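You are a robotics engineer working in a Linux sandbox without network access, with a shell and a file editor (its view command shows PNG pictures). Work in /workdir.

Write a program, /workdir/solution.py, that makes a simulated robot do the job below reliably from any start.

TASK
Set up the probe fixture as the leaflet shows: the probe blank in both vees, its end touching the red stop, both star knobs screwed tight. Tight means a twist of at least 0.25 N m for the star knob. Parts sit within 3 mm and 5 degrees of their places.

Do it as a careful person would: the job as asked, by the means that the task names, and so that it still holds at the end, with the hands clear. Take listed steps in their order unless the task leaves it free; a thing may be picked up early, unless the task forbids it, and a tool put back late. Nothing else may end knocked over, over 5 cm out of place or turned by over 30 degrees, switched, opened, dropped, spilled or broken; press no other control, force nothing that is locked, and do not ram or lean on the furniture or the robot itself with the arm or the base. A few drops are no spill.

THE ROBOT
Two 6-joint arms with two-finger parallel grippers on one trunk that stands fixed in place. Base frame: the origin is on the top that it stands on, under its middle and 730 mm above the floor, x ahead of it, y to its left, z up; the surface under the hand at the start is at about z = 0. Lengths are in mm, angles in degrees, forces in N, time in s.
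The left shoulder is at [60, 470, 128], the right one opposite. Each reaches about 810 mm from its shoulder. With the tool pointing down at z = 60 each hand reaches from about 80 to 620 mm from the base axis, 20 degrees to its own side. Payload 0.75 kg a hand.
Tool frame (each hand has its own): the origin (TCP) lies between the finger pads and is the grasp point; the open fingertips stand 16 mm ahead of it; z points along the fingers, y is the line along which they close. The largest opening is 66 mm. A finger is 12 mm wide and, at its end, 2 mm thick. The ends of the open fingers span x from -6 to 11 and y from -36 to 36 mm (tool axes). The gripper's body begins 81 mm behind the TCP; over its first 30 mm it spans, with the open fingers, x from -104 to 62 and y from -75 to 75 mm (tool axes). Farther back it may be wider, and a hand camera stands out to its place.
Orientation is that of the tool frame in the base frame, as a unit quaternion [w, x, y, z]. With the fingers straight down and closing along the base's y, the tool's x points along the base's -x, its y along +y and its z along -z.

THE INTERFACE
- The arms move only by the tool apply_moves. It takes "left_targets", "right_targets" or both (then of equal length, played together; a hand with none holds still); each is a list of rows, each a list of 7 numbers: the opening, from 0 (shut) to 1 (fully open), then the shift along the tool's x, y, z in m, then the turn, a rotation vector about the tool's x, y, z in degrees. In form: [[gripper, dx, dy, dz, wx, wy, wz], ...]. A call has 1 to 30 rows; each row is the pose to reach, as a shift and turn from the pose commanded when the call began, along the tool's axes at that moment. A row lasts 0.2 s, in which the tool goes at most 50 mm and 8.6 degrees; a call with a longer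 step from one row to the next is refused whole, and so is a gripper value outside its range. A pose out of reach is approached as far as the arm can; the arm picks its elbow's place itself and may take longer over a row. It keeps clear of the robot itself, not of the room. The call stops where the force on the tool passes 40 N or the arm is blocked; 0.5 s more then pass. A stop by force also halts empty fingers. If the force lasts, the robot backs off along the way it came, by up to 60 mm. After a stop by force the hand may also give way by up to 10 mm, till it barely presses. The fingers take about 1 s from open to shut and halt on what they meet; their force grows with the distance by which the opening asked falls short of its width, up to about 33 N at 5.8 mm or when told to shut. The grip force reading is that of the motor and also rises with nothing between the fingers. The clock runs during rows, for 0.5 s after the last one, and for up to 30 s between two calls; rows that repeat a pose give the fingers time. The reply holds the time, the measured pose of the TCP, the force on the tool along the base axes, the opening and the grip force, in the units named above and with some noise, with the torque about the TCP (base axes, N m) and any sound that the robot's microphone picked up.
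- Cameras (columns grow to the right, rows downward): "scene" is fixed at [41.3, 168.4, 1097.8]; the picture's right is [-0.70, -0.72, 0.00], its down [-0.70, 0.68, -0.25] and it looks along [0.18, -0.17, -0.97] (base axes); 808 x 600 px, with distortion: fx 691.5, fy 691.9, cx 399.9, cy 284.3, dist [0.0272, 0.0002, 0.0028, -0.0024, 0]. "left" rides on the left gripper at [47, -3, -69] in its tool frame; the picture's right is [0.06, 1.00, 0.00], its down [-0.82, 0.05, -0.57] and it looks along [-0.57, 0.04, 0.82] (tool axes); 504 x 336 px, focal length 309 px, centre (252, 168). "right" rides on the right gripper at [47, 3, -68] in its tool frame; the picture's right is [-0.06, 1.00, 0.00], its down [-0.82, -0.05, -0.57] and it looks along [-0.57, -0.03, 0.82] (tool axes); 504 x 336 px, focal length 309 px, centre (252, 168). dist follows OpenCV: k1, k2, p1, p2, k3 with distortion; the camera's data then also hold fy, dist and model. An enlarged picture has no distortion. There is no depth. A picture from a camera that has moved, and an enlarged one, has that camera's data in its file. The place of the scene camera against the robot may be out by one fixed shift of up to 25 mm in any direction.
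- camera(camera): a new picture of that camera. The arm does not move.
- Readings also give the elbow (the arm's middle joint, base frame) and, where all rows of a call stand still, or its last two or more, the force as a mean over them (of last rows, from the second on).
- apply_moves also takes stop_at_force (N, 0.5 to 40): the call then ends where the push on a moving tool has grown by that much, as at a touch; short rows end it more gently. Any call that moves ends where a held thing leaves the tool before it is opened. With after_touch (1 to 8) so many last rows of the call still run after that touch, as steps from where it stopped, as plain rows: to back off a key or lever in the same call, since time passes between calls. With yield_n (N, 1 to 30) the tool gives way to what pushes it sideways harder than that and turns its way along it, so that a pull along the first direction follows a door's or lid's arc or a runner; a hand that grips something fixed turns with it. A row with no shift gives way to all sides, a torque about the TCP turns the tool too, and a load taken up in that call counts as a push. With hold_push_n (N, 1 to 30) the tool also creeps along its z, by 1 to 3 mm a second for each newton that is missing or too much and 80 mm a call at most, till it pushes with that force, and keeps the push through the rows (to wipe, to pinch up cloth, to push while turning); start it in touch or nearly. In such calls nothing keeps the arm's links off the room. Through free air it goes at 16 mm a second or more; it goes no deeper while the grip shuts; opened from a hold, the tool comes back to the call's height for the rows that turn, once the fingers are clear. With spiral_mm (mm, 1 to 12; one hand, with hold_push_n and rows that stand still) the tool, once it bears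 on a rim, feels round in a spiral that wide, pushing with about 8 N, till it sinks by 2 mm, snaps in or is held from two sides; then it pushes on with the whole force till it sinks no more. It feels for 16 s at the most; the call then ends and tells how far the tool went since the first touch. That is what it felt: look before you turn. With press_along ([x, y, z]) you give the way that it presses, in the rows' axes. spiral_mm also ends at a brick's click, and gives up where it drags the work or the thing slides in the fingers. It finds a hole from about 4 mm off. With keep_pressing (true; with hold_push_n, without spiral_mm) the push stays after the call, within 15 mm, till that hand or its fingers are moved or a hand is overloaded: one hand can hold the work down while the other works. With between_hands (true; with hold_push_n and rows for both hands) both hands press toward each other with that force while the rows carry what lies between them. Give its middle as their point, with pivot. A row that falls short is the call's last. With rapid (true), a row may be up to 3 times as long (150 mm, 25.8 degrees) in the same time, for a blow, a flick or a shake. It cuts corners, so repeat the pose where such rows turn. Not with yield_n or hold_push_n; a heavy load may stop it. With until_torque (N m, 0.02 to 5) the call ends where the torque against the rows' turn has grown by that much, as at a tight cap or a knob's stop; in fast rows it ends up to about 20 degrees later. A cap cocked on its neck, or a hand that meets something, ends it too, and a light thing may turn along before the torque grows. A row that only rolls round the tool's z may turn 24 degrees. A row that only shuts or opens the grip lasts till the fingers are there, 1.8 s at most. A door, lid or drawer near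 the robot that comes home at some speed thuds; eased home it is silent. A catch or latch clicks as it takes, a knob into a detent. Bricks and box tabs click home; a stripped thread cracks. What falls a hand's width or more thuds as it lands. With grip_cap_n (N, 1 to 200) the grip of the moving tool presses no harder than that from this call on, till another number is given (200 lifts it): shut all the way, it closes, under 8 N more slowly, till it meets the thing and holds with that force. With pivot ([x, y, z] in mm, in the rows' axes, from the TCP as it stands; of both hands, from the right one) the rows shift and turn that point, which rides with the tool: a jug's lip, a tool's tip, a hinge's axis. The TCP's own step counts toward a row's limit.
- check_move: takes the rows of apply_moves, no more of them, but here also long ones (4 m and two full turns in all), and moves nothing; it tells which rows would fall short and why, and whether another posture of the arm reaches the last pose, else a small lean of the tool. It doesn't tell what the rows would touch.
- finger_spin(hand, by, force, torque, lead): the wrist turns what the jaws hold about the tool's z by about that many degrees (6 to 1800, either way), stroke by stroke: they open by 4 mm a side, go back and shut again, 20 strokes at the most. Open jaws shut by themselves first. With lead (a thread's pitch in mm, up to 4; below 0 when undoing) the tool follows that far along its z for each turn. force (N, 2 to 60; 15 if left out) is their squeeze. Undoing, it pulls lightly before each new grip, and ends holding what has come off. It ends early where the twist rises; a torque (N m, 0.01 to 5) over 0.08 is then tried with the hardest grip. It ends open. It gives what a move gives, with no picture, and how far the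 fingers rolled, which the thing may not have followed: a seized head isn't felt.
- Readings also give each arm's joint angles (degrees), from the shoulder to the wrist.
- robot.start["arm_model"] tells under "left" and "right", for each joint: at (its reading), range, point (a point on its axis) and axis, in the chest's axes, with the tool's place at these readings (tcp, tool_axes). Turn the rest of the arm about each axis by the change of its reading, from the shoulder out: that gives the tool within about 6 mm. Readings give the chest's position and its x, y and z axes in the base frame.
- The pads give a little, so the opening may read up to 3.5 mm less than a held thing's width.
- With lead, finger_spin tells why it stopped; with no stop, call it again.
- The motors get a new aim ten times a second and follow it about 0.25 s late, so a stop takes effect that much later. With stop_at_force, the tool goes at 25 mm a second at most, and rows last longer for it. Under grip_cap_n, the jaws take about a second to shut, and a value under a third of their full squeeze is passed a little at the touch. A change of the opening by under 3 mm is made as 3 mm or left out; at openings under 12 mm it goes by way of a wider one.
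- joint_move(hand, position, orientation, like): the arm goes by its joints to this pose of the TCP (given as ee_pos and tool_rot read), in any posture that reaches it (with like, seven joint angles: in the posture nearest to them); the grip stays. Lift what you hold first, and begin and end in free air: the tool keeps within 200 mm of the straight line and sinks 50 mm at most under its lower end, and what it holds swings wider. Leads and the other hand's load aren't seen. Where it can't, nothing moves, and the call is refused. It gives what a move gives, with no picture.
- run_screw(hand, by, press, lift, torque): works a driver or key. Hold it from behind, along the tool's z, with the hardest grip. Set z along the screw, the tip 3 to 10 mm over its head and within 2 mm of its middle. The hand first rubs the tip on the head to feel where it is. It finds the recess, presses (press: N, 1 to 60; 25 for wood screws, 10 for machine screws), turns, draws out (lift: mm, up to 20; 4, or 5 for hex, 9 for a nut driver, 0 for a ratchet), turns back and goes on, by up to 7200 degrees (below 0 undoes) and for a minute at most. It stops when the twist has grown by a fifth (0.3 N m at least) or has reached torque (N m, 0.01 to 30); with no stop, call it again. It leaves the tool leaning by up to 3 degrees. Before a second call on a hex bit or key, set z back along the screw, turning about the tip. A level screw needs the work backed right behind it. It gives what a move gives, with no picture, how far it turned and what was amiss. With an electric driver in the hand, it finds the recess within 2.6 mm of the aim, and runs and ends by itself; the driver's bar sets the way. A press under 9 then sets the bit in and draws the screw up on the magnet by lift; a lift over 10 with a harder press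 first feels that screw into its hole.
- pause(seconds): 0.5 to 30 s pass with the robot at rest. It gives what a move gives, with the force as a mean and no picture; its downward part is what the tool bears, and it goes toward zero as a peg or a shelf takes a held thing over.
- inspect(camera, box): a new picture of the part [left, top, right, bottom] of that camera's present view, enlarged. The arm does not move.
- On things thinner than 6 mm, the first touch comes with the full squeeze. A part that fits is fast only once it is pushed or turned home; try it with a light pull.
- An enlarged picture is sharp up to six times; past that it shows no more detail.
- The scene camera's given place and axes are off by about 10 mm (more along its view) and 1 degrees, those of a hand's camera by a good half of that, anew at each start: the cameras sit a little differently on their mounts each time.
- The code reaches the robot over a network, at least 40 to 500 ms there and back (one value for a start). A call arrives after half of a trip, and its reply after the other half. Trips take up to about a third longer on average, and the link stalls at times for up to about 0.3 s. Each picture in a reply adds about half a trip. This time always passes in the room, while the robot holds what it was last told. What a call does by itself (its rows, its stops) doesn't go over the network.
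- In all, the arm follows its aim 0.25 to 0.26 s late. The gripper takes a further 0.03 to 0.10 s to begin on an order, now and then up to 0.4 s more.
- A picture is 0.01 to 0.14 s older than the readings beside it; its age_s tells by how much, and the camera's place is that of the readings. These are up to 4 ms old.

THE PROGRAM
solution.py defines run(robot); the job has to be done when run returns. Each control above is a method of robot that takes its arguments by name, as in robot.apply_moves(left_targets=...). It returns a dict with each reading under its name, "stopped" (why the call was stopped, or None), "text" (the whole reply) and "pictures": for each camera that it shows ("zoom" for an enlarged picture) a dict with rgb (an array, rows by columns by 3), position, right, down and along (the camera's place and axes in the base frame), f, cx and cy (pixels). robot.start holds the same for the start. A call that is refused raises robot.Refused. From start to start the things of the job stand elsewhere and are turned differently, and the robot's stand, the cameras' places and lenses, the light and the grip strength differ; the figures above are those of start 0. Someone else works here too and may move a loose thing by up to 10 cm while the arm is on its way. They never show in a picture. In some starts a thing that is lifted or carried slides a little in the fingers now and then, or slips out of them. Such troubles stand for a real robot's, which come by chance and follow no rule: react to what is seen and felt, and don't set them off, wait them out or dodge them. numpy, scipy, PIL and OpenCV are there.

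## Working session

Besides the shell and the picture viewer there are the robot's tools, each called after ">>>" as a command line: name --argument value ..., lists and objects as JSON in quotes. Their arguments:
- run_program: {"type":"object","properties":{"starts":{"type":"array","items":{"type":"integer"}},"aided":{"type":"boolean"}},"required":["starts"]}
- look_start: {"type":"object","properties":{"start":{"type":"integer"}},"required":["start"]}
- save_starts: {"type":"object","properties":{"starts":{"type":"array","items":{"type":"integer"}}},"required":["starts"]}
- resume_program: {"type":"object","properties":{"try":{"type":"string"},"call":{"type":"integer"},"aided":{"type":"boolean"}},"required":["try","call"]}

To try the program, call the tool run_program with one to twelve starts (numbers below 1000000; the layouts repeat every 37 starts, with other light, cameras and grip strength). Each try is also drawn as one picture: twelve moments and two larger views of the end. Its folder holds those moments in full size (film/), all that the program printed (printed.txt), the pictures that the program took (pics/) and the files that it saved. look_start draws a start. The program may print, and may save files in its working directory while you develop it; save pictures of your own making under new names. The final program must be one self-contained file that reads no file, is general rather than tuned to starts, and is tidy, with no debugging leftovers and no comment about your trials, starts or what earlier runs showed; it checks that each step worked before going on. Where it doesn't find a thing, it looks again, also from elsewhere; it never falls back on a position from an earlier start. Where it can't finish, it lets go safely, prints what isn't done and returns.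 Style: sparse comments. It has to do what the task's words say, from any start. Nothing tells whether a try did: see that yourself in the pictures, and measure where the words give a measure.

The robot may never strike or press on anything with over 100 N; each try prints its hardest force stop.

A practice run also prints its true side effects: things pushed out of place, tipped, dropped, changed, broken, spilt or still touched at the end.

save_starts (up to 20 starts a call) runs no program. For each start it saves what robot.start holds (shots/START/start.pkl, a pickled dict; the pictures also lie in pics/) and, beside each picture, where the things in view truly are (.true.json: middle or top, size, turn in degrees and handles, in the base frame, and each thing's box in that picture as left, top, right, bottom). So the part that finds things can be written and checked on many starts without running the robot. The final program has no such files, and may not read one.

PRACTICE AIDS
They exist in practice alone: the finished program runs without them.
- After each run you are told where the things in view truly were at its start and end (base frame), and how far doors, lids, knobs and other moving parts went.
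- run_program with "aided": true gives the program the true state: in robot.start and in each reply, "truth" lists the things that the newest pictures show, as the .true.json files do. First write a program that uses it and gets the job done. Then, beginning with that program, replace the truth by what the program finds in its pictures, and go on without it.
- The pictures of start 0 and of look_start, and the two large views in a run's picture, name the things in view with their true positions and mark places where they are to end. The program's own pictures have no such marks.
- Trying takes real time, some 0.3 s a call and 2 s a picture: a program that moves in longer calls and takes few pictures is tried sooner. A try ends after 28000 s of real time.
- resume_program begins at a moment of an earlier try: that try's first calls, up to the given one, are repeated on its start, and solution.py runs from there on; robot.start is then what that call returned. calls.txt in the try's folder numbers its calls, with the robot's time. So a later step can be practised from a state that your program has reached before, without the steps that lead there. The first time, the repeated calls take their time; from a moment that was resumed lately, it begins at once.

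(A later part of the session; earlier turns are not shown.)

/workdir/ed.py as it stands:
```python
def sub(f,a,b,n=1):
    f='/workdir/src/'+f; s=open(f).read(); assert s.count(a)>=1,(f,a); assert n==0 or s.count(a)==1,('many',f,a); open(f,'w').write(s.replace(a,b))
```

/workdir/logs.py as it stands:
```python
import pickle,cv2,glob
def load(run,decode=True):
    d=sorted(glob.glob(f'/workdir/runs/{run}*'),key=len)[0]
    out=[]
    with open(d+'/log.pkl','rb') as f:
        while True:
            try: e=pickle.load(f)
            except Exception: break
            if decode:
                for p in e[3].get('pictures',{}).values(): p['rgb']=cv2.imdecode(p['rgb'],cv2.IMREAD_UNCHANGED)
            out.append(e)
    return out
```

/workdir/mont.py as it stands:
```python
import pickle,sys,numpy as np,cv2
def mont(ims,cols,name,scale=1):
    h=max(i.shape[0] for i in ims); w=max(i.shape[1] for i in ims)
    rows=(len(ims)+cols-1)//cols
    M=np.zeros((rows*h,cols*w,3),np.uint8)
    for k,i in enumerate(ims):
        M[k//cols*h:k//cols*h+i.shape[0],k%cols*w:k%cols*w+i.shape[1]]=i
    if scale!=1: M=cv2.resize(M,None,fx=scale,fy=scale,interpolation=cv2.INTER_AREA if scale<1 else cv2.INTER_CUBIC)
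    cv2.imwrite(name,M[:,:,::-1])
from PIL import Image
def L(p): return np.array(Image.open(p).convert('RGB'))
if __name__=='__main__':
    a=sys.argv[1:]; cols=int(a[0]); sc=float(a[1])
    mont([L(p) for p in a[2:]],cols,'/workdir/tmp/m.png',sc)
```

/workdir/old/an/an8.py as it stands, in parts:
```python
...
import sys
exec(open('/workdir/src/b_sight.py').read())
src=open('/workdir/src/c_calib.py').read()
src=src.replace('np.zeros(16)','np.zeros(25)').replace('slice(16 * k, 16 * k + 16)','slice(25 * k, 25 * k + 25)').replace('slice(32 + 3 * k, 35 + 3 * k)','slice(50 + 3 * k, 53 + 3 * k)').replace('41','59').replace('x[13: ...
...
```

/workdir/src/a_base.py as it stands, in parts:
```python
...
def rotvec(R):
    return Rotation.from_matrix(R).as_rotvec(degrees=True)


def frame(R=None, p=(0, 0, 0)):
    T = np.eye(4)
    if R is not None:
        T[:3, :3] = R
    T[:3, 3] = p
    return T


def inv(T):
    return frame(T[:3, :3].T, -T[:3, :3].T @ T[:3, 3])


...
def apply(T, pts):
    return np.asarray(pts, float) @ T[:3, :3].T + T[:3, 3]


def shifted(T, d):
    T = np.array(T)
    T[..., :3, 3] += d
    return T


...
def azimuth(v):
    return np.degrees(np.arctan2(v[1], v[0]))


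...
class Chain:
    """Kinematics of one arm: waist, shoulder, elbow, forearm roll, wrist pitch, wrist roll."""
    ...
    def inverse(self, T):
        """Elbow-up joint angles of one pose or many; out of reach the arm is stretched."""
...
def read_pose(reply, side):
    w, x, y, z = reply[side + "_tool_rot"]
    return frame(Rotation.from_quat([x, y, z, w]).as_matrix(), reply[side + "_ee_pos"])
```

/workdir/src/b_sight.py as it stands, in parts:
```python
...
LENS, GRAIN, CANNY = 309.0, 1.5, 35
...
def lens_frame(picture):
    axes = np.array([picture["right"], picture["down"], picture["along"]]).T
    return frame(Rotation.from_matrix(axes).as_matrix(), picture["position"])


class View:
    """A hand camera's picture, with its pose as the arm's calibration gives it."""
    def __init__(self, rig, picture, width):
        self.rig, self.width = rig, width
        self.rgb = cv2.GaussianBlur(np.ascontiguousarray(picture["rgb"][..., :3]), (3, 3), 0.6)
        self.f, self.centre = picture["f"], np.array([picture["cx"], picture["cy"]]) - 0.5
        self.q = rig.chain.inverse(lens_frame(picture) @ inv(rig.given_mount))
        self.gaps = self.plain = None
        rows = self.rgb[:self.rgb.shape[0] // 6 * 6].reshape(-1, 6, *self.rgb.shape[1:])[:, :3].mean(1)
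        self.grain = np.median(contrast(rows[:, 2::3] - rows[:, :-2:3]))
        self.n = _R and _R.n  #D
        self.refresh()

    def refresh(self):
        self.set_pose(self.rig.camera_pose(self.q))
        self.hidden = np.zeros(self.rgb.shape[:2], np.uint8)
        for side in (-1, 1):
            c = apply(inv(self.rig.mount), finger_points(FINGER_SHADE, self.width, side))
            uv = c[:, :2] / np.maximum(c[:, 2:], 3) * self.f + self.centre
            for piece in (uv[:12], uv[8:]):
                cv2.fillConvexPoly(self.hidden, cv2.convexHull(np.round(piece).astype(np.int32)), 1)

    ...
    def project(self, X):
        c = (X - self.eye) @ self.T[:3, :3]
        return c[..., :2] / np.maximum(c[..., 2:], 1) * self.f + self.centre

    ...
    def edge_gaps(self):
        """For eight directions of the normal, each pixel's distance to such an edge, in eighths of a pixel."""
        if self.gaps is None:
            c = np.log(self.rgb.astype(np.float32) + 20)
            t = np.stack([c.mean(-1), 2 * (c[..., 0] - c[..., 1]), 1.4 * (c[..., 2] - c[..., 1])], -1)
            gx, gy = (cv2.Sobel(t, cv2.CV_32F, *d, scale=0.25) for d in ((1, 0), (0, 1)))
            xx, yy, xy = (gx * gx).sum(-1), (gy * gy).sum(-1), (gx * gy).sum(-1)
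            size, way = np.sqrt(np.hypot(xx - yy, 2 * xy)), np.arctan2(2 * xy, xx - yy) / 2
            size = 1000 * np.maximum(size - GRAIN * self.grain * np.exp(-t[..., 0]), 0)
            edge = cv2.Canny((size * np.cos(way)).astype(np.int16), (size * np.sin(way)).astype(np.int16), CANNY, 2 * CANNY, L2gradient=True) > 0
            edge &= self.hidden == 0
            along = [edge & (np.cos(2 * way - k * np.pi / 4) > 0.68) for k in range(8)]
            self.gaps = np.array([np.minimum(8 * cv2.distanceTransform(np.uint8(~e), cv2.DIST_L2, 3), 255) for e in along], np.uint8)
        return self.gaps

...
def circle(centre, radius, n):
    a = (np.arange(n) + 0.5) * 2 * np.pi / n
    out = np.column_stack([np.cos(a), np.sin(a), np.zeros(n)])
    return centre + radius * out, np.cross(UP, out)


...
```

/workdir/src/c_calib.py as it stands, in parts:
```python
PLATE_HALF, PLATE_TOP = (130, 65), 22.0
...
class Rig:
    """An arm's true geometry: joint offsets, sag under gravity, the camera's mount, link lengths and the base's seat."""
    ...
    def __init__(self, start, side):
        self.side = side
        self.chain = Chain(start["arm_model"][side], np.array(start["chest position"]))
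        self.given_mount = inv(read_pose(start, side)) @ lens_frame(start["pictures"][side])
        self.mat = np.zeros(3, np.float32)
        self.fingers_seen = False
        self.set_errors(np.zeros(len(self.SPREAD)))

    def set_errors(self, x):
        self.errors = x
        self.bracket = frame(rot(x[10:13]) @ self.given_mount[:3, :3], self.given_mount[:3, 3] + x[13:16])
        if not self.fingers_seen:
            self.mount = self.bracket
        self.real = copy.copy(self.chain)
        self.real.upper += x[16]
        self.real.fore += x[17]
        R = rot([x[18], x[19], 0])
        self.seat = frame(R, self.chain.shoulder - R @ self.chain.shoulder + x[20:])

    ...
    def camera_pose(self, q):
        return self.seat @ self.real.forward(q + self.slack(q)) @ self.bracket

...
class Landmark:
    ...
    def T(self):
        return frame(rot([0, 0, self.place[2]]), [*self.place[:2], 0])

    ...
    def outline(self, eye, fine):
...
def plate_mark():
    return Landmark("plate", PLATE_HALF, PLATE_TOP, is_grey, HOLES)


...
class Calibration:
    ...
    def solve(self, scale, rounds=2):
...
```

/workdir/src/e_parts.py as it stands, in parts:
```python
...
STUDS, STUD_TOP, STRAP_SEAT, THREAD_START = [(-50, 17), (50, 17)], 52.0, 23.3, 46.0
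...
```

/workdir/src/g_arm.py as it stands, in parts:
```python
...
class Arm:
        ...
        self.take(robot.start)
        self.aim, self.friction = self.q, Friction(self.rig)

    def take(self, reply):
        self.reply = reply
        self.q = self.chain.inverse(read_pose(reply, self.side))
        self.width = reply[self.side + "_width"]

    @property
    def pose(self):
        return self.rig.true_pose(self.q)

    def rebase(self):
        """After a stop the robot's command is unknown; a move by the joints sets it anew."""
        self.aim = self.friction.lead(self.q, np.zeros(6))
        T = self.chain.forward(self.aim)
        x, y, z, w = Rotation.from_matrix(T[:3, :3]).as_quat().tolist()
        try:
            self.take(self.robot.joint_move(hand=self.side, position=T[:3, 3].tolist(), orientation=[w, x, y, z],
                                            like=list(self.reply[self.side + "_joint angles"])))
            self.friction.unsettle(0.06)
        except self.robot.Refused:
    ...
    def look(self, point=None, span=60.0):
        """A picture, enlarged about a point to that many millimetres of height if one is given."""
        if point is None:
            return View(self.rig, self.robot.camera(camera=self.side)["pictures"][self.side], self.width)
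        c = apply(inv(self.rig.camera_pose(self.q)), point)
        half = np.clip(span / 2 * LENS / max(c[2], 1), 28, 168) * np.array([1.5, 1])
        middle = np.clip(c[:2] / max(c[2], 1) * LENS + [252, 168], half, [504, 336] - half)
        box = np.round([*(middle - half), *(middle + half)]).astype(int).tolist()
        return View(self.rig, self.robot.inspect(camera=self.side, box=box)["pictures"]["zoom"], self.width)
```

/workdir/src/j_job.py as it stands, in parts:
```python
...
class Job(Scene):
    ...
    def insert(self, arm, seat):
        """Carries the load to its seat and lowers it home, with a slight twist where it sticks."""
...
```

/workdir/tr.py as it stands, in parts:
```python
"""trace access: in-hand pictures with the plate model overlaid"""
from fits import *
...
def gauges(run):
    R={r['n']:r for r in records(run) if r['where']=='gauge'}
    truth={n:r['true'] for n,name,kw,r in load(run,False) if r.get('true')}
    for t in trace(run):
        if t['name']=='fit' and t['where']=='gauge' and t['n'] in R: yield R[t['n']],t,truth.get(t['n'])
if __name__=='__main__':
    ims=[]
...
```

```bash
cd /workdir; export OMP_NUM_THREADS=1; python tr.py 015_start1 219 227 297 015_start0 383 395 417 476 492 516; awk -F'|' '$1>=476 && $1<=530' runs/015_start0/log.txt | cut -c1-150 | grep -E " in |over"
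```

```text
478|965   over [ 0.1  -0.16  0.45]
479|967   in 0 [ 1.56 -0.11  3.46] [0.7, 0.3, 8.5]
480|969   in 0 [1.29 0.35 3.07] [2.0, 0.3, 12.1]
484|975   over [1.58 0.45 1.68]
486|978   over [1.11 0.67 1.1 ]
488|982   over [1.2  0.07 0.39]
489|984   in 1 [1.59 0.48 2.69] [2.3, 0.2, 7.1]
490|985   in 1 [1.56 0.58 2.5 ] [1.5, -1.7, 11.1]
494|991   over [ 1.44 -0.15  1.23]
496|994   over [ 0.55  0.13 -0.86]
497|996   in 2 [-0.76  0.64  2.38] [0.9, 0.4, 12.0]
498|998   in 2 [-0.9   0.54  2.27] [-3.0, -10.0, 6.8]
501|1003   over [ 0.75 -0.78  2.86]
502|1005   in 3 [1.15 2.39 6.63] [1.2, 3.8, 5.6]
503|1007   in 3 [1.23 4.33 3.78] [3.4, 9.6, 10.1]
507|1013   over [ 0.78 -0.11  0.83]
508|1015   in 4 [0.6  1.51 3.97] [1.1, 0.8, 9.6]
509|1017   in 4 [0.63 2.12 3.99] [2.9, 4.4, 7.0]
512|1022   over [0.7  0.92 4.25]
513|1024   in 5 [0.72 3.42 8.71] [1.0, 3.4, 7.0]
514|1026   in 5 [0.75 4.78 8.06] [3.1, 9.7, 9.1]
518|1032   over [0.62 0.13 1.13]
519|1034   in 6 [1.12 0.91 4.14] [-1.9, -4.4, 5.8]
520|1036   in 6 [1.01 2.25 4.08] [0.8, 1.4, 9.7]
523|1042   over [0.56 1.34 3.4 ]
525|1045   over [0.22 1.76 2.41]
527|1048   over [0.49 0.65 3.78]
528|1050   in 7 [1.23 0.6  3.47] [1.1, 0.1, 4.5]
529|1052   in 7 [0.97 1.04 3.08] [1.3, 1.7, 5.4]
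```

View /workdir/tmp/m.png

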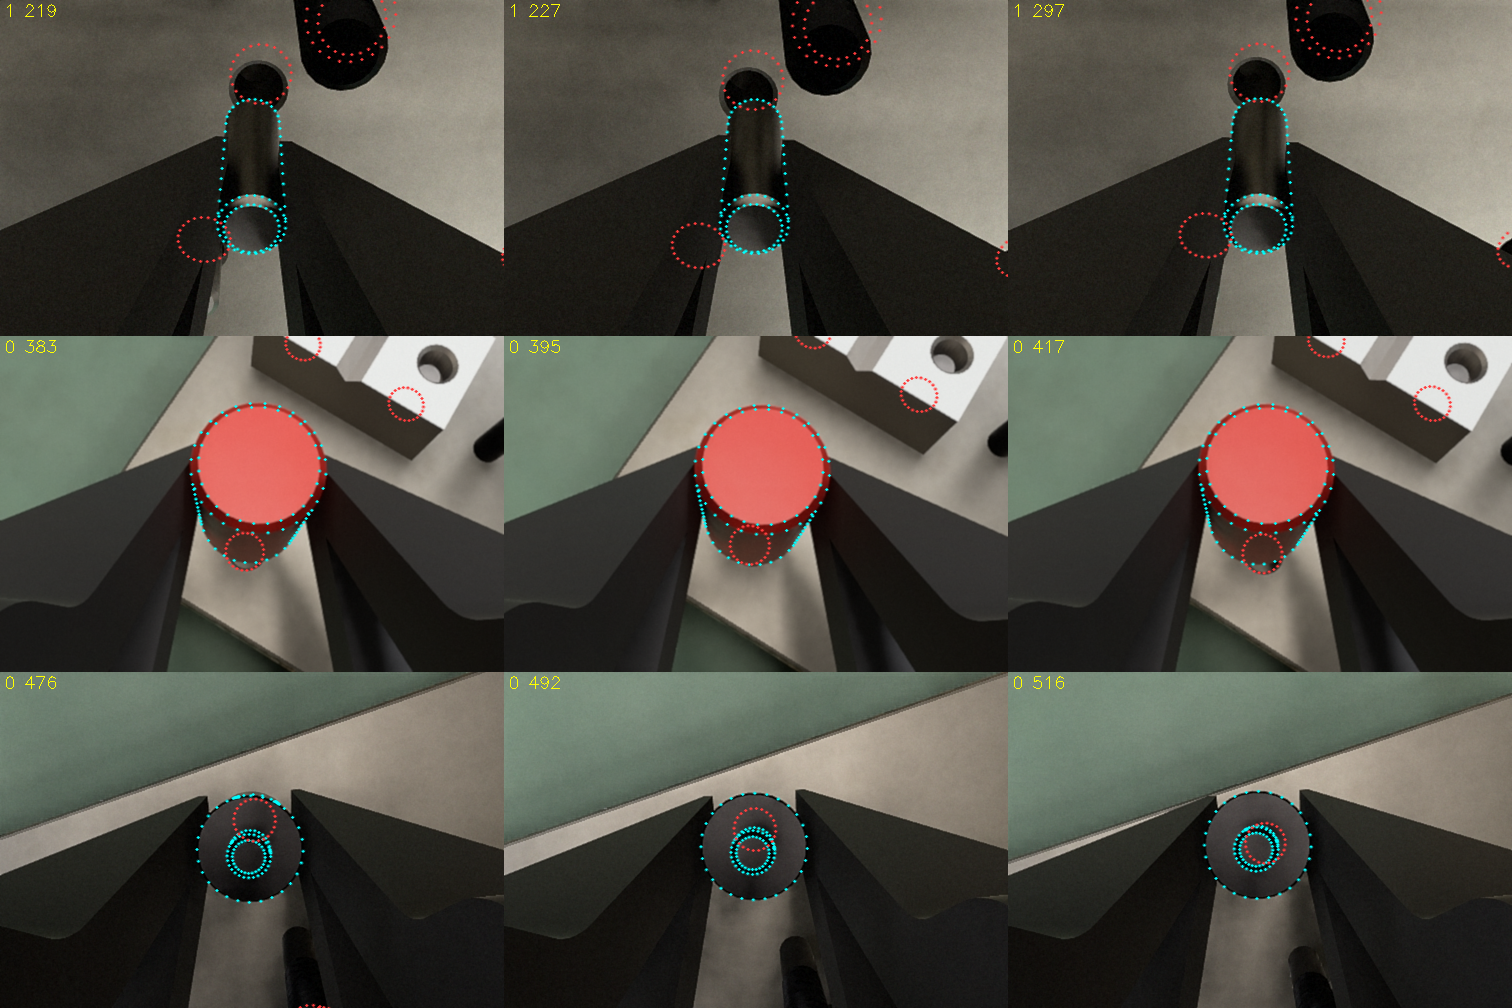

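```bash
cd /workdir; export OMP_NUM_THREADS=1; cat > tr2.py <<'E'
"""full hover pictures with the plate model"""
from tr import *
def hover_views(run):
    L=load(run,False); pics={n:r for n,name,kw,r in L if name=='camera'}; start=L[0][3]
    rigs={s:Rig(start,s) for s in('left','right')}
    for r,t,truth in gauges(run):
        if t['n']-1 in pics and t['stack'][2]=='engage':
            rig=rigs[t['side']]; rig.fingers_seen=True; rig.mount=t['mount']; rig.set_errors(t['errors']); rig.mat=r['views'][0]['mat']
            p=pics[t['n']-1]['pictures'][t['side']]; rgb=cv2.imdecode(p['rgb'],-1)
            v=View(rig,dict(p,rgb=rgb),t['width']); v.raw=rgb
            yield v,r,t
def overlay(v,P,im=None,col=(255,60,60)):
    im=cv2.resize(np.ascontiguousarray(v.raw[...,:3]),None,fx=1.5,fy=1.5) if im is None else im
    X=[plate_mark_at(P).outline(v.eye,True)[0]]+[circle([*h,PLATE_TOP+STUD_TOP-1],4,12)[0] for h in STUDS]
    for u in (v.project(apply(P,np.concatenate(X)))+.5)*1.5-.5:
        if abs(u).max()<2000: cv2.circle(im,tuple(np.round(u*16).astype(int).tolist()),14,col,-1,16,4)
    return im
def plate_mark_at(P):
    m=plate_mark(); m.place=np.r_[P[:2,3],azimuth(P[:3,0])]; return m
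if __name__=='__main__':
    ims=[]
    for item in sys.argv[1:]:
        if '_' in item: G={t['n']:(v.__class__.__new__(v.__class__),r,t) for v,r,t in []}; G={t['n']:(copy.copy(v),r,t) for v,r,t in hover_views(item)}; continue
        v,r,t=G[int(item)]; print(item,'crept',v.eye-t['cam'][:3,3],t['errors'])
        ims.append(cv2.putText(overlay(v,t['plate']),'%s %d'%(r['run'][9:],t['n']),(4,16),0,.55,(255,255,0),1))
    mont(ims,2,'/workdir/tmp/m.png',1)
E
python tr2.py 015_start1 219 297 015_start0 383 476; grep -E "plate |board|fingers" runs/015_start1/log.txt | head -20
```

```text
219 crept [ 2.38 -0.24 -0.29] [-0.3  -0.66  0.29  2.56  0.34 -0.08  0.   -0.    0.11  0.05 -0.25 -0.35 -0.01 -0.71  1.37  0.56 -0.65 -0.19  0.09  0.4  -0.01 -0.26 -0.  ]
297 crept [ 2.19 -0.59 -0.29] [-0.3  -0.66  0.27  2.56  0.34 -0.08  0.    0.    0.12  0.06 -0.25 -0.35 -0.01 -0.7   1.35  0.56 -0.65 -0.2   0.1   0.4  -0.01 -0.26 -0.02]
383 crept [-0.36 -0.58 -0.25] [-0.48 -0.5  -0.52  2.02  1.22 -1.85  0.02  0.15  0.19 -0.12 -1.38  0.32 -0.09 -0.37 -0.9  -1.82 -0.68 -0.3  -0.01  0.29 -0.   -0.81 -0.71]
476 crept [-1.11  0.52  0.03] [ 0.17 -0.75  0.14 -0.31  0.47 -0.53  0.02 -0.02  0.09  0.11 -0.11  0.7  -0.03 -5.12 -0.48 -1.18 -0.27  0.4   0.1   0.64  0.    0.82 -0.78]
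36|58 board [364.98 371.15   0.79] 0.8747228381374723
69|115 board [ 369.71 -249.73    0.65] 0.9096509240246407
69|115 plate [401.94  81.75 612.7 ] 0.9402872260015117
82|145 fingers 0.18176870656818936 [-0.06 -0.11 -0.61]
96|168 fingers 0.1561779674794571 [-1.56  0.02  0.36]
114|221   plate agreement 0.70
143|267   plate agreement 0.72
189|335   plate agreement 0.83
218|380   plate agreement 0.81
296|497   plate agreement 0.78
396|674   plate agreement 0.65
428|727   plate agreement 0.71
483|819   plate agreement 0.77
515|868   plate agreement 0.73
569|952   plate agreement 0.74
620|1030   plate agreement 0.62
660|1095   plate agreement 0.72
723|1200   plate agreement 0.62
758|1258   plate agreement 0.65
835|1387   plate agreement 0.71
```

View /workdir/tmp/m.png

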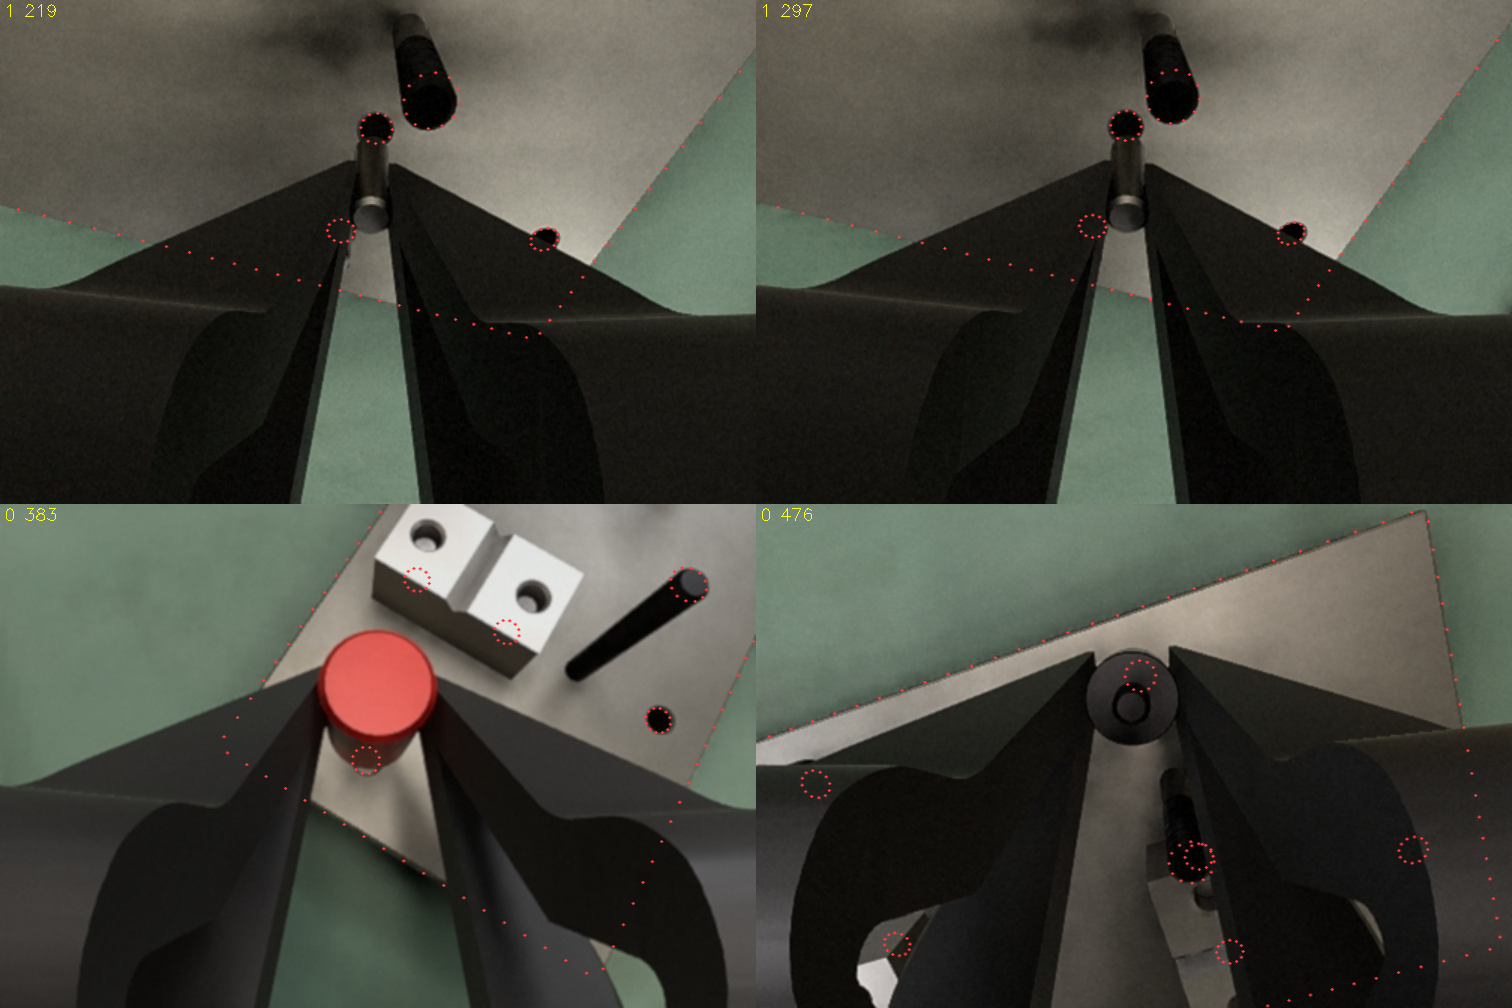

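```bash
cd /workdir; export OMP_NUM_THREADS=1; cat > tmp/q4.py <<'E'
import sys
sys.path.insert(0,'/workdir')
from fits import *
run=sys.argv[1]
L=[e for e in load(run,False) if not e[1].startswith('note')]
st=L[0][3]
gm={s:inv(read_pose(st,s))@lens_frame(st['pictures'][s]) for s in('left','right')}
print({s:gm[s][:3,3] for s in gm})
last=st
for n,name,kw,r in L[1:]:
    if name in('camera','inspect'):
        s=kw['camera']; p=list(r['pictures'].values())[0]
        if int(sys.argv[2])<=n<=int(sys.argv[3]):
            M=inv(read_pose(last,s))@lens_frame(p)
            print(n,name,s,'tool',M[:3,3]-gm[s][:3,3],rotvec(M[:3,:3]@gm[s][:3,:3].T),'world',lens_frame(p)[:3,3]-(read_pose(last,s)@gm[s])[:3,3],'has' if s+'_ee_pos' in r else '', {k:v for k,v in p.items() if k in('age_s',)})
    else: last=r if 'left_ee_pos' in r else last
E
python tmp/q4.py 015_start1 100 310
```

```text
{'left': array([ 45.64,  -2.98, -67.88]), 'right': array([ 47.31,   3.11, -69.73])}
100 inspect left tool [ 0.2  -0.15 -0.06] [ 0.04  0.   -0.  ] world [-0.23 -0.1   0.03]  {'age_s': 0.106}
103 inspect left tool [0.51 0.72 0.02] [ 0.07 -0.11  0.06] world [-0.02  0.88 -0.05]  {'age_s': 0.089}
106 inspect left tool [0.25 0.46 0.04] [ 0.06 -0.12  0.01] world [ 0.06  0.52 -0.05]  {'age_s': 0.088}
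111 inspect left tool [ 0.53  0.43 -0.15] [ 0.06 -0.17 -0.06] world [-0.18  0.66  0.13]  {'age_s': 0.093}
114 camera left tool [ 0.11  0.55 -0.12] [ 0.11 -0.03  0.07] world [0.32 0.46 0.1 ]  {'age_s': 0.096}
115 inspect left tool [ 0.04  0.48 -0.21] [ 0.11 -0.04  0.08] world [0.32 0.36 0.2 ]  {'age_s': 0.095}
123 inspect left tool [ 0.46  0.63 -0.12] [ 0.   -0.02  0.03] world [0.14 0.78 0.09]  {'age_s': 0.096}
125 inspect left tool [2.82 0.72 0.21] [ 0.04 -0.14  0.03] world [ 2.82  0.02 -0.75]  {'age_s': 0.102}
127 inspect left tool [1.98 1.12 0.1 ] [ 0.06 -0.01  0.07] world [ 2.15  0.6  -0.44]  {'age_s': 0.078}
129 inspect left tool [ 0.5  -0.26 -0.12] [ 0.05 -0.06  0.09] world [-0.48 -0.27  0.17]  {'age_s': 0.082}
132 inspect left tool [ 0.15 -0.28  0.02] [ 0.05  0.01 -0.05] world [-0.14 -0.29  0.01]  {'age_s': 0.082}
135 inspect left tool [-0.04 -0.11  0.  ] [-0.03 -0.01  0.06] world [ 0.04 -0.11 -0.  ]  {'age_s': 0.085}
140 inspect left tool [ 0.16 -0.11 -0.23] [-0.   -0.07 -0.01] world [-0.12 -0.1   0.26]  {'age_s': 0.1}
143 camera left tool [2.23 0.75 0.29] [ 0.07 -0.2  -0.04] world [2.33 0.43 0.03]  {'age_s': 0.098}
144 inspect left tool [2.13 0.7  0.37] [ 0.09 -0.2  -0.04] world [ 2.23  0.43 -0.07]  {'age_s': 0.076}
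150 inspect left tool [ 2.    0.84 -0.14] [-0.03 -0.05 -0.04] world [2.13 0.22 0.41]  {'age_s': 0.102}
156 inspect left tool [ 1.92  1.12 -0.25] [ 0.02 -0.04  0.1 ] world [ 2.18 -0.08  0.52]  {'age_s': 0.08}
169 inspect left tool [ 2.07  1.21 -0.31] [ 0.04 -0.04 -0.01] world [ 2.33 -0.09  0.63]  {'age_s': 0.082}
171 inspect left tool [1.11 1.06 0.24] [-0.03 -0.04 -0.02] world [ 0.75  1.14 -0.73]  {'age_s': 0.084}
173 inspect left tool [0.92 1.29 0.13] [0.1  0.02 0.04] world [ 1.    1.2  -0.31]  {'age_s': 0.098}
175 inspect left tool [ 2.35  0.81 -0.13] [-0.02 -0.09 -0.  ] world [ 2.48 -0.12 -0.27]  {'age_s': 0.083}
178 inspect left tool [ 0.31 -0.2   0.05] [0.08 0.03 0.02] world [-0.32 -0.19 -0.04]  {'age_s': 0.077}
181 inspect left tool [ 0.05 -0.17 -0.06] [ 0.08 -0.03  0.02] world [-0.05 -0.17  0.06]  {'age_s': 0.076}
186 inspect left tool [ 0.31  0.19 -0.05] [ 0.07 -0.03  0.09] world [-0.29  0.22  0.04]  {'age_s': 0.095}
189 camera left tool [ 0.42  0.68 -0.02] [ 0.01 -0.04  0.01] world [ 0.39  0.7  -0.01]  {'age_s': 0.082}
190 inspect left tool [ 0.42  0.67 -0.12] [ 0.01 -0.05  0.01] world [0.39 0.7  0.09]  {'age_s': 0.094}
198 inspect left tool [0.47 0.69 0.11] [-0.03 -0.11  0.03] world [ 0.38  0.74 -0.14]  {'age_s': 0.093}
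200 inspect left tool [ 2.58  0.62 -0.15] [ 0.06 -0.11  0.11] world [ 2.56 -0.61 -0.36]  {'age_s': 0.093}
202 inspect left tool [ 2.75  0.63 -0.26] [ 0.09 -0.1   0.11] world [ 2.77 -0.57 -0.24]  {'age_s': 0.085}
204 inspect left tool [ 1.18  1.34 -0.1 ] [ 0.07 -0.16 -0.03] world [ 1.3   1.22 -0.16]  {'age_s': 0.097}
207 inspect left tool [0.52 0.42 0.12] [ 0.03 -0.05 -0.01] world [-0.13  0.65 -0.14]  {'age_s': 0.086}
210 inspect left tool [ 0.45  0.57 -0.24] [ 0.03 -0.05  0.03] world [0.01 0.73 0.22]  {'age_s': 0.105}
215 inspect left tool [0.35 0.66 0.18] [ 0.01 -0.04  0.06] world [ 0.1   0.73 -0.21]  {'age_s': 0.092}
218 camera left tool [2.4  0.18 0.22] [ 0.12 -0.07 -0.03] world [ 2.39 -0.25 -0.29]  {'age_s': 0.092}
219 inspect left tool [2.4  0.17 0.32] [ 0.13 -0.08 -0.03] world [ 2.39 -0.25 -0.39]  {'age_s': 0.101}
227 inspect left tool [2.47 0.04 0.08] [-0.05 -0.03 -0.08] world [ 2.46 -0.12 -0.13]  {'age_s': 0.075}
233 inspect left tool [2.51 0.42 0.07] [-0.03 -0.07 -0.03] world [ 2.5  -0.51 -0.09]  {'age_s': 0.088}
244 inspect left tool [ 2.58  0.46 -0.21] [-0.05 -0.02 -0.01] world [ 2.57 -0.53  0.19]  {'age_s': 0.085}
255 inspect left tool [ 2.5   0.39 -0.14] [ 0.09 -0.03  0.04] world [ 2.49 -0.46  0.16]  {'age_s': 0.103}
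269 inspect left tool [2.48 0.58 0.03] [ 0.03 -0.06 -0.02] world [ 2.46 -0.66  0.02]  {'age_s': 0.096}
272 inspect left tool [ 0.46  0.89 -0.03] [ 0.06 -0.04  0.  ] world [0.53 0.85 0.02]  {'age_s': 0.086}
280 inspect left tool [1.1  1.3  0.02] [ 0.11 -0.09  0.04] world [ 0.94  1.4  -0.26]  {'age_s': 0.088}
282 inspect left tool [ 2.3   0.74 -0.41] [-0. -0. -0.] world [ 2.45 -0.07 -0.06]  {'age_s': 0.077}
285 inspect left tool [ 0.31  0.87 -0.1 ] [ 0.12 -0.07 -0.04] world [0.51 0.78 0.06]  {'age_s': 0.087}
288 inspect left tool [0.58 1.12 0.17] [ 0.07 -0.11  0.04] world [ 0.52  1.14 -0.21]  {'age_s': 0.099}
293 inspect left tool [ 0.51  0.97 -0.23] [-0.01 -0.06 -0.03] world [0.48 1.   0.19]  {'age_s': 0.092}
296 camera left tool [2.23 0.52 0.23] [ 0.03 -0.12  0.06] world [ 2.21 -0.6  -0.28]  {'age_s': 0.081}
297 inspect left tool [2.24 0.51 0.43] [ 0.05 -0.13  0.06] world [ 2.21 -0.6  -0.48]  {'age_s': 0.106}
303 inspect left tool [ 2.24  0.07 -0.02] [-0.03 -0.08 -0.09] world [ 2.24 -0.13 -0.04]  {'age_s': 0.086}
309 inspect left tool [ 2.32  0.42 -0.08] [ 0.01 -0.03  0.01] world [ 2.3  -0.49  0.  ]  {'age_s': 0.09}
```

```bash
cd /workdir; export OMP_NUM_THREADS=1; cat > tmp/q5.py <<'E'
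import sys
sys.path.insert(0,'/workdir')
from fits import *
for run in sys.argv[1:]:
    L=[e for e in load(run,False) if not e[1].startswith('note')]
    st=L[0][3]; last=st; D={'left':[],'right':[]}
    for n,name,kw,r in L[1:]:
        if name in('camera','inspect'):
            s=kw['camera']; D[s].append((read_pose(last,s),lens_frame(list(r['pictures'].values())[0]),last[s+'_joint angles']))
        elif 'left_ee_pos' in r: last=r
    for s,d in D.items():
        for m in (16,1000):
            A=np.concatenate([np.hstack([T[:3,:3],-np.eye(3)]) for T,C,_ in d[:m]]); b=np.concatenate([C[:3,3]-T[:3,3] for T,C,_ in d[:m]])
            x=np.linalg.lstsq(A,b,rcond=None)[0]; res=(b-A@x).reshape(-1,3)
            if m==16: x16=x
        W=np.array([rotvec(T[:3,:3].T@C[:3,:3]@(d[0][0][:3,:3].T@d[0][1][:3,:3]).T) for T,C,_ in d])
        c=Chain(st['arm_model'][s],np.array(st['chest position']))
        sg=np.array([-1,1,1,-1,1,-1]) if s=='left' else np.ones(6)
        dq=np.array([c.inverse(shifted(T,-x[3:]))-np.array(j)[[0,1,3,4,5,6]]*sg for T,C,j in d])
        print(run[4:],s[0],'m',x[:3],'a',x[3:],'16:',x16[3:]-x[3:],'res',res.std(0),'rot',W.std(0),'dq',dq.mean(0),dq.std(0),st['chest position'])
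E
python tmp/q5.py 015_start{0,1,4,9,10,14,16,22,28,32,34,36}
```

```text
start0 l m [ 47.06  -2.83 -68.48] a [-0.5   1.    0.58] 16: [ 0.06 -0.   -0.37] res [0.19 0.2  0.3 ] rot [0.06 0.06 0.05] dq [-0.07  0.28 -0.26  0.   -0.04 -0.13] [0.12 0.08 0.17 0.07 0.13 0.12] [-0.1, 0.2, 128.1]
start0 r m [ 47.05   2.8  -68.47] a [ 0.23 -0.39 -1.33] 16: [ 0.02  0.06 -0.56] res [0.18 0.21 0.31] rot [0.07 0.06 0.05] dq [ 0.03 -0.04 -0.19 -0.01  0.21  0.09] [0.05 0.09 0.13 0.08 0.1  0.09] [-0.1, 0.2, 128.1]
start1 l m [ 47.02  -2.83 -68.52] a [-1.08  0.34  0.64] 16: [-0.01  0.07 -0.4 ] res [0.16 0.17 0.21] rot [0.05 0.05 0.05] dq [ 0.06  0.22 -0.21 -0.01 -0.02  0.02] [0.06 0.08 0.16 0.08 0.14 0.09] [0.1, -0.1, 128.0]
start1 r m [ 47.04   2.85 -68.5 ] a [ 0.45 -0.12 -1.33] 16: [ 0.01 -0.03 -0.13] res [0.18 0.16 0.18] rot [0.05 0.05 0.05] dq [ 0.06 -0.12 -0.08 -0.01  0.17  0.11] [0.04 0.08 0.13 0.07 0.11 0.09] [0.1, -0.1, 128.0]
start4 l m [ 47.03  -2.81 -68.52] a [-0.86 -0.07  0.5 ] 16: [ 0.02  0.02 -0.13] res [0.17 0.22 0.23] rot [0.07 0.06 0.05] dq [ 0.1   0.07 -0.06  0.   -0.03  0.05] [0.06 0.07 0.09 0.07 0.08 0.09] [0.0, -0.1, 127.8]
start4 r m [ 47.04   2.8  -68.45] a [ 0.36  0.01 -1.05] 16: [ 0.02  0.06 -1.31] res [0.17 0.18 0.27] rot [0.06 0.08 0.05] dq [ 0.04 -0.07 -0.19  0.01  0.25  0.06] [0.04 0.11 0.16 0.06 0.11 0.08] [0.0, -0.1, 127.8]
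start9 l m [ 47.06  -2.84 -68.46] a [-0.41 -0.96  0.54] 16: [ 0.02  0.02 -0.55] res [0.16 0.17 0.17] rot [0.06 0.05 0.05] dq [ 0.14 -0.04  0.2   0.   -0.17  0.08] [0.08 0.11 0.13 0.08 0.08 0.13] [0.1, -0.0, 128.1]
start9 r m [ 47.02   2.8  -68.55] a [ 0.16  0.42 -1.14] 16: [ 0.01 -0.01 -0.7 ] res [0.17 0.16 0.22] rot [0.06 0.06 0.05] dq [-0.02 -0.17  0.05  0.    0.1   0.03] [0.06 0.06 0.12 0.07 0.1  0.09] [0.1, -0.0, 128.1]
start10 l m [ 47.04  -2.84 -68.48] a [0.78 0.68 0.54] 16: [ 0.01  0.   -0.61] res [0.19 0.22 0.28] rot [0.06 0.05 0.05] dq [-0.16 -0.    0.07 -0.01 -0.07 -0.2 ] [0.05 0.09 0.13 0.08 0.09 0.09] [0.1, -0.0, 128.0]
start10 r m [ 45.91   2.75 -66.9 ] a [-0.29 -0.3  -1.14] 16: [-0.07  0.05 -0.23] res [0.23 0.18 0.26] rot [0.05 0.06 0.05] dq [ 0.    0.03 -0.31  0.02  0.24  0.02] [0.05 0.12 0.18 0.09 0.11 0.11] [0.1, -0.0, 128.0]
start14 l m [ 47.04  -2.82 -68.51] a [-0.95  0.07  0.53] 16: [0.   0.03 0.01] res [0.17 0.15 0.17] rot [0.06 0.06 0.05] dq [ 0.11  0.16 -0.17 -0.01 -0.01  0.07] [0.05 0.09 0.15 0.1  0.13 0.1 ] [-0.1, -0.1, 127.9]
start14 r m [ 47.02   2.8  -68.52] a [ 0.42 -0.02 -1.05] 16: [-0.04 -0.03 -0.95] res [0.17 0.16 0.15] rot [0.06 0.05 0.05] dq [ 0.04 -0.1  -0.09  0.    0.17  0.07] [0.04 0.1  0.17 0.07 0.11 0.09] [-0.1, -0.1, 127.9]
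start16 l m [ 47.06  -2.8  -68.55] a [-0.02 -1.02  0.59] 16: [-0.03 -0.08  0.12] res [0.16 0.16 0.18] rot [0.12 0.14 0.06] dq [ 0.09 -0.06  0.26 -0.   -0.19  0.05] [0.07 0.11 0.18 0.08 0.12 0.11] [-0.0, 0.2, 128.0]
start16 r m [ 47.03   2.82 -68.52] a [ 0.01  0.44 -1.17] 16: [-0.    0.08  0.17] res [0.16 0.16 0.18] rot [0.13 0.11 0.06] dq [-0.06 -0.18  0.02  0.02  0.14 -0.03] [0.06 0.07 0.14 0.11 0.11 0.13] [-0.0, 0.2, 128.0]
start22 l m [ 47.04  -2.82 -68.51] a [-0.61  0.48  0.42] 16: [ 0.03 -0.04 -0.  ] res [0.16 0.16 0.22] rot [0.06 0.06 0.05] dq [ 0.01  0.2  -0.23 -0.01  0.01 -0.03] [0.05 0.07 0.15 0.07 0.12 0.08] [-0.0, -0.0, 128.1]
start22 r m [ 47.05   2.81 -68.43] a [ 0.25 -0.2  -0.97] 16: [-0.02  0.08 -0.81] res [0.18 0.18 0.17] rot [0.05 0.05 0.05] dq [ 0.04 -0.08 -0.08 -0.    0.12  0.1 ] [0.04 0.07 0.12 0.06 0.11 0.07] [-0.0, -0.0, 128.1]
start28 l m [ 47.03  -2.83 -68.53] a [-0.78  0.67  0.6 ] 16: [-0.03 -0.01  0.41] res [0.16 0.17 0.17] rot [0.06 0.06 0.05] dq [ 0.03  0.23 -0.22 -0.   -0.01  0.01] [0.07 0.07 0.14 0.08 0.13 0.1 ] [-0.0, -0.0, 127.9]
start28 r m [ 47.02   2.81 -68.47] a [ 0.33 -0.28 -1.23] 16: [-0.04 -0.03 -0.7 ] res [0.16 0.16 0.16] rot [0.06 0.06 0.04] dq [ 0.06 -0.08 -0.19  0.    0.25  0.11] [0.04 0.12 0.15 0.07 0.11 0.09] [-0.0, -0.0, 127.9]
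start32 l m [ 47.02  -2.81 -68.6 ] a [-0.77  0.55  0.63] 16: [ 0.03 -0.    0.54] res [0.16 0.2  0.16] rot [0.07 0.07 0.05] dq [ 0.03  0.28 -0.19 -0.02 -0.08  0.02] [0.09 0.07 0.14 0.1  0.14 0.1 ] [-0.1, 0.2, 128.0]
start32 r m [ 47.02   2.85 -68.46] a [ 0.35 -0.2  -1.1 ] 16: [ 0.02  0.   -0.53] res [0.16 0.14 0.25] rot [0.07 0.08 0.05] dq [ 0.03 -0.08 -0.11  0.    0.17  0.08] [0.04 0.06 0.1  0.08 0.1  0.08] [-0.1, 0.2, 128.0]
start34 l m [ 47.04  -2.82 -68.63] a [ 0.48 -0.76  0.65] 16: [ 0.02  0.01 -0.59] res [0.19 0.18 0.21] rot [0.06 0.06 0.05] dq [ 0.03 -0.09  0.29 -0.03 -0.2   0.04] [0.06 0.1  0.15 0.1  0.1  0.12] [-0.2, 0.1, 128.0]
start34 r m [ 47.11   2.85 -68.6 ] a [-0.21  0.32 -0.9 ] 16: [ 0.   -0.04 -0.1 ] res [0.17 0.18 0.11] rot [0.05 0.05 0.04] dq [-0.08 -0.01 -0.18  0.    0.16 -0.02] [0.06 0.07 0.1  0.07 0.07 0.09] [-0.2, 0.1, 128.0]
start36 l m [ 47.04  -2.82 -68.51] a [0.48 0.81 0.51] 16: [0.06 0.02 0.1 ] res [0.16 0.18 0.18] rot [0.05 0.05 0.05] dq [-0.13  0.    0.09 -0.   -0.08 -0.18] [0.07 0.08 0.1  0.07 0.08 0.1 ] [-0.0, -0.2, 128.0]
start36 r m [ 47.03   2.83 -68.47] a [-0.18 -0.35 -1.1 ] 16: [ 0.02 -0.07  0.67] res [0.17 0.15 0.17] rot [0.05 0.05 0.05] dq [ 0.04  0.03 -0.3   0.01  0.25  0.07] [0.05 0.12 0.17 0.07 0.12 0.1 ] [-0.0, -0.2, 128.0]
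```

```bash
cd /workdir; export OMP_NUM_THREADS=1; sed -i 's/shifted(T,-x\[3:\])/T/' tmp/q5.py; python tmp/q5.py 015_start{1,10,16} | cut -c1-12,120-230; tail -qn1 tmp/rp*.log; ls runs/015_*/state*
```

```text
start1 l m [5] dq [ 0.   -0.03  0.06 -0.01 -0.04 -0.04] [0.05 0.05 0.08 0.07 0.08 0.08] [0.1, -0.1, 128.0]
start1 r m [5] dq [ 0.01 -0.01  0.02 -0.01 -0.04  0.06] [0.04 0.05 0.09 0.08 0.1  0.08] [0.1, -0.1, 128.0]
start10 l m  dq [-0.01 -0.03  0.01 -0.    0.01 -0.05] [0.04 0.06 0.08 0.07 0.08 0.07] [0.1, -0.0, 128.0]
start10 r m 05] dq [ 0.01 -0.02  0.03  0.   -0.03  0.04] [0.04 0.06 0.09 0.07 0.09 0.07] [0.1, -0.0, 128.0]
start16 l m 06] dq [-0.03  0.06 -0.07 -0.    0.   -0.06] [0.04 0.06 0.09 0.07 0.09 0.08] [-0.0, 0.2, 128.0]
start16 r m 06] dq [-0.02 -0.05  0.06 -0.   -0.02  0.03] [0.04 0.06 0.1  0.08 0.09 0.09] [-0.0, 0.2, 128.0]
t 0 cpu 176 MB 297 ['530 the heel post would not go in', '614 the probe blank is no longer where it was']
t 0 cpu 204 MB 325 ['267 the dowel pin would not go in', '802 the washer is no longer where it was']
t 0 cpu 209 MB 305 ['493 the end stop would not go in']
runs/015_start0/state659.pkl
runs/015_start0/state690.pkl
runs/015_start0/state786.pkl
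runs/015_start0/state815.pkl
runs/015_start1/state1007.pkl
runs/015_start1/state1072.pkl
runs/015_start1/state1124.pkl
runs/015_start1/state678.pkl
runs/015_start1/state738.pkl
runs/015_start1/state887.pkl
runs/015_start14/state688.pkl
runs/015_start14/state719.pkl
runs/015_start14/state822.pkl
runs/015_start14/state850.pkl
runs/015_start14/state943.pkl
runs/015_start14/state972.pkl
runs/015_start36/state649.pkl
runs/015_start36/state710.pkl
```

```bash
cd /workdir; cp -r src old/src_1530; cat ed.py; cat > tmp/e1.py <<'E'
import sys; sys.path.insert(0,'/workdir')
from ed import sub
sub('c_calib.py','''        self.given_mount = inv(read_pose(start, side)) @ lens_frame(start["pictures"][side])
''','''        self.given_mount = inv(read_pose(start, side)) @ lens_frame(start["pictures"][side])
        self.H, self.g, self.turns = np.diag([0, 0, 0, 0.02, 0.02, 0.02]), np.zeros(6), np.zeros((3, 3))
        self.tie(read_pose(start, side), lens_frame(start["pictures"][side]))
''')
sub('c_calib.py','''    def set_errors(self, x):
''','''    def tie(self, reading, lens):
        """A picture's place differs from the readings by a part that rides with the tool and a fixed shift; learns both."""
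        J = np.hstack([reading[:3, :3], np.eye(3)])
        self.H, self.g = self.H + J.T @ J, self.g + J.T @ (lens - reading)[:3, 3]
        self.turns += reading[:3, :3].T @ lens[:3, :3]
        x, (U, _, V) = np.linalg.solve(self.H, self.g), np.linalg.svd(self.turns)
        self.lens_offset, self.lens_shift = frame(U @ V, x[:3]), x[3:]

    def joints_at(self, lens):
        return self.chain.inverse(shifted(lens, -self.lens_shift) @ inv(self.lens_offset))

    def set_errors(self, x):
''')
sub('b_sight.py','''        self.q = rig.chain.inverse(lens_frame(picture) @ inv(rig.given_mount))
        self.gaps''','''        self.lens, self.gaps''')
sub('b_sight.py','''        self.lens, self.gaps = self.plain = None
''','''        self.lens, self.gaps, self.plain = lens_frame(picture), None, None
''')
sub('b_sight.py','''    def refresh(self):
''','''    @property
    def q(self):
        return self.rig.joints_at(self.lens)

    def refresh(self):
''')
sub('b_sight.py','''np.minimum(8 * cv2.distanceTransform(np.uint8(~e), cv2.DIST_L2, 3), 255)''','''8 * np.minimum(cv2.distanceTransform(np.uint8(~e), cv2.DIST_L2, 3), 31.9)''')
sub('g_arm.py','''        if point is None:
            return View(self.rig, self.robot.camera(camera=self.side)["pictures"][self.side], self.width)
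        c = apply(inv(self.rig.camera_pose(self.q)), point)
        half = np.clip(span / 2 * LENS / max(c[2], 1), 28, 168) * np.array([1.5, 1])
        middle = np.clip(c[:2] / max(c[2], 1) * LENS + [252, 168], half, [504, 336] - half)
        box = np.round([*(middle - half), *(middle + half)]).astype(int).tolist()
        return View(self.rig, self.robot.inspect(camera=self.side, box=box)["pictures"]["zoom"], self.width)
''','''        if point is None:
            picture = self.robot.camera(camera=self.side)["pictures"][self.side]
            self.rig.tie(read_pose(self.reply, self.side), lens_frame(picture))
        else:
            c = apply(inv(self.rig.camera_pose(self.q)), point)
            half = np.clip(span / 2 * LENS / max(c[2], 1), 28, 168) * np.array([1.5, 1])
            middle = np.clip(c[:2] / max(c[2], 1) * LENS + [252, 168], half, [504, 336] - half)
            box = np.round([*(middle - half), *(middle + half)]).astype(int).tolist()
            picture = self.robot.inspect(camera=self.side, box=box)["pictures"]["zoom"]
        return View(self.rig, picture, self.width)
''')
E
python tmp/e1.py; cat > tmp/q6.py <<'E'
import sys
sys.path.insert(0,'/workdir')
from logs import load
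L=load('015_start1',False)
for n,name,kw,r in L:
    if name=='inspect' and n==219: print(kw,{k:v for k,v in r['pictures']['zoom'].items() if k!='rgb'})
    if name=='camera' and n==218: print(kw,{k:v for k,v in r['pictures']['left'].items() if k!='rgb'})
E
python tmp/q6.py
```

```text
def sub(f,a,b,n=1):
    f='/workdir/src/'+f; s=open(f).read(); assert s.count(a)>=1,(f,a); assert n==0 or s.count(a)==1,('many',f,a); open(f,'w').write(s.replace(a,b))
{'camera': 'left'} {'position': array([423.9,  35.7, 137.6]), 'right': array([ 0.0336, -0.9992,  0.0248]), 'down': array([-0.7974, -0.0119,  0.6033]), 'along': array([-0.6025, -0.04  , -0.7971]), 'f': 308.9, 'cx': 252.0, 'cy': 168.0, 'age_s': 0.092}
{'camera': 'left', 'box': [142, 49, 353, 191]} {'position': array([423.9,  35.7, 137.5]), 'right': array([ 0.0336, -0.9992,  0.0245]), 'down': array([-0.7973, -0.012 ,  0.6035]), 'along': array([-0.6027, -0.0398, -0.797 ]), 'f': 730.8, 'cx': 262.6, 'cy': 281.6, 'age_s': 0.101}
```

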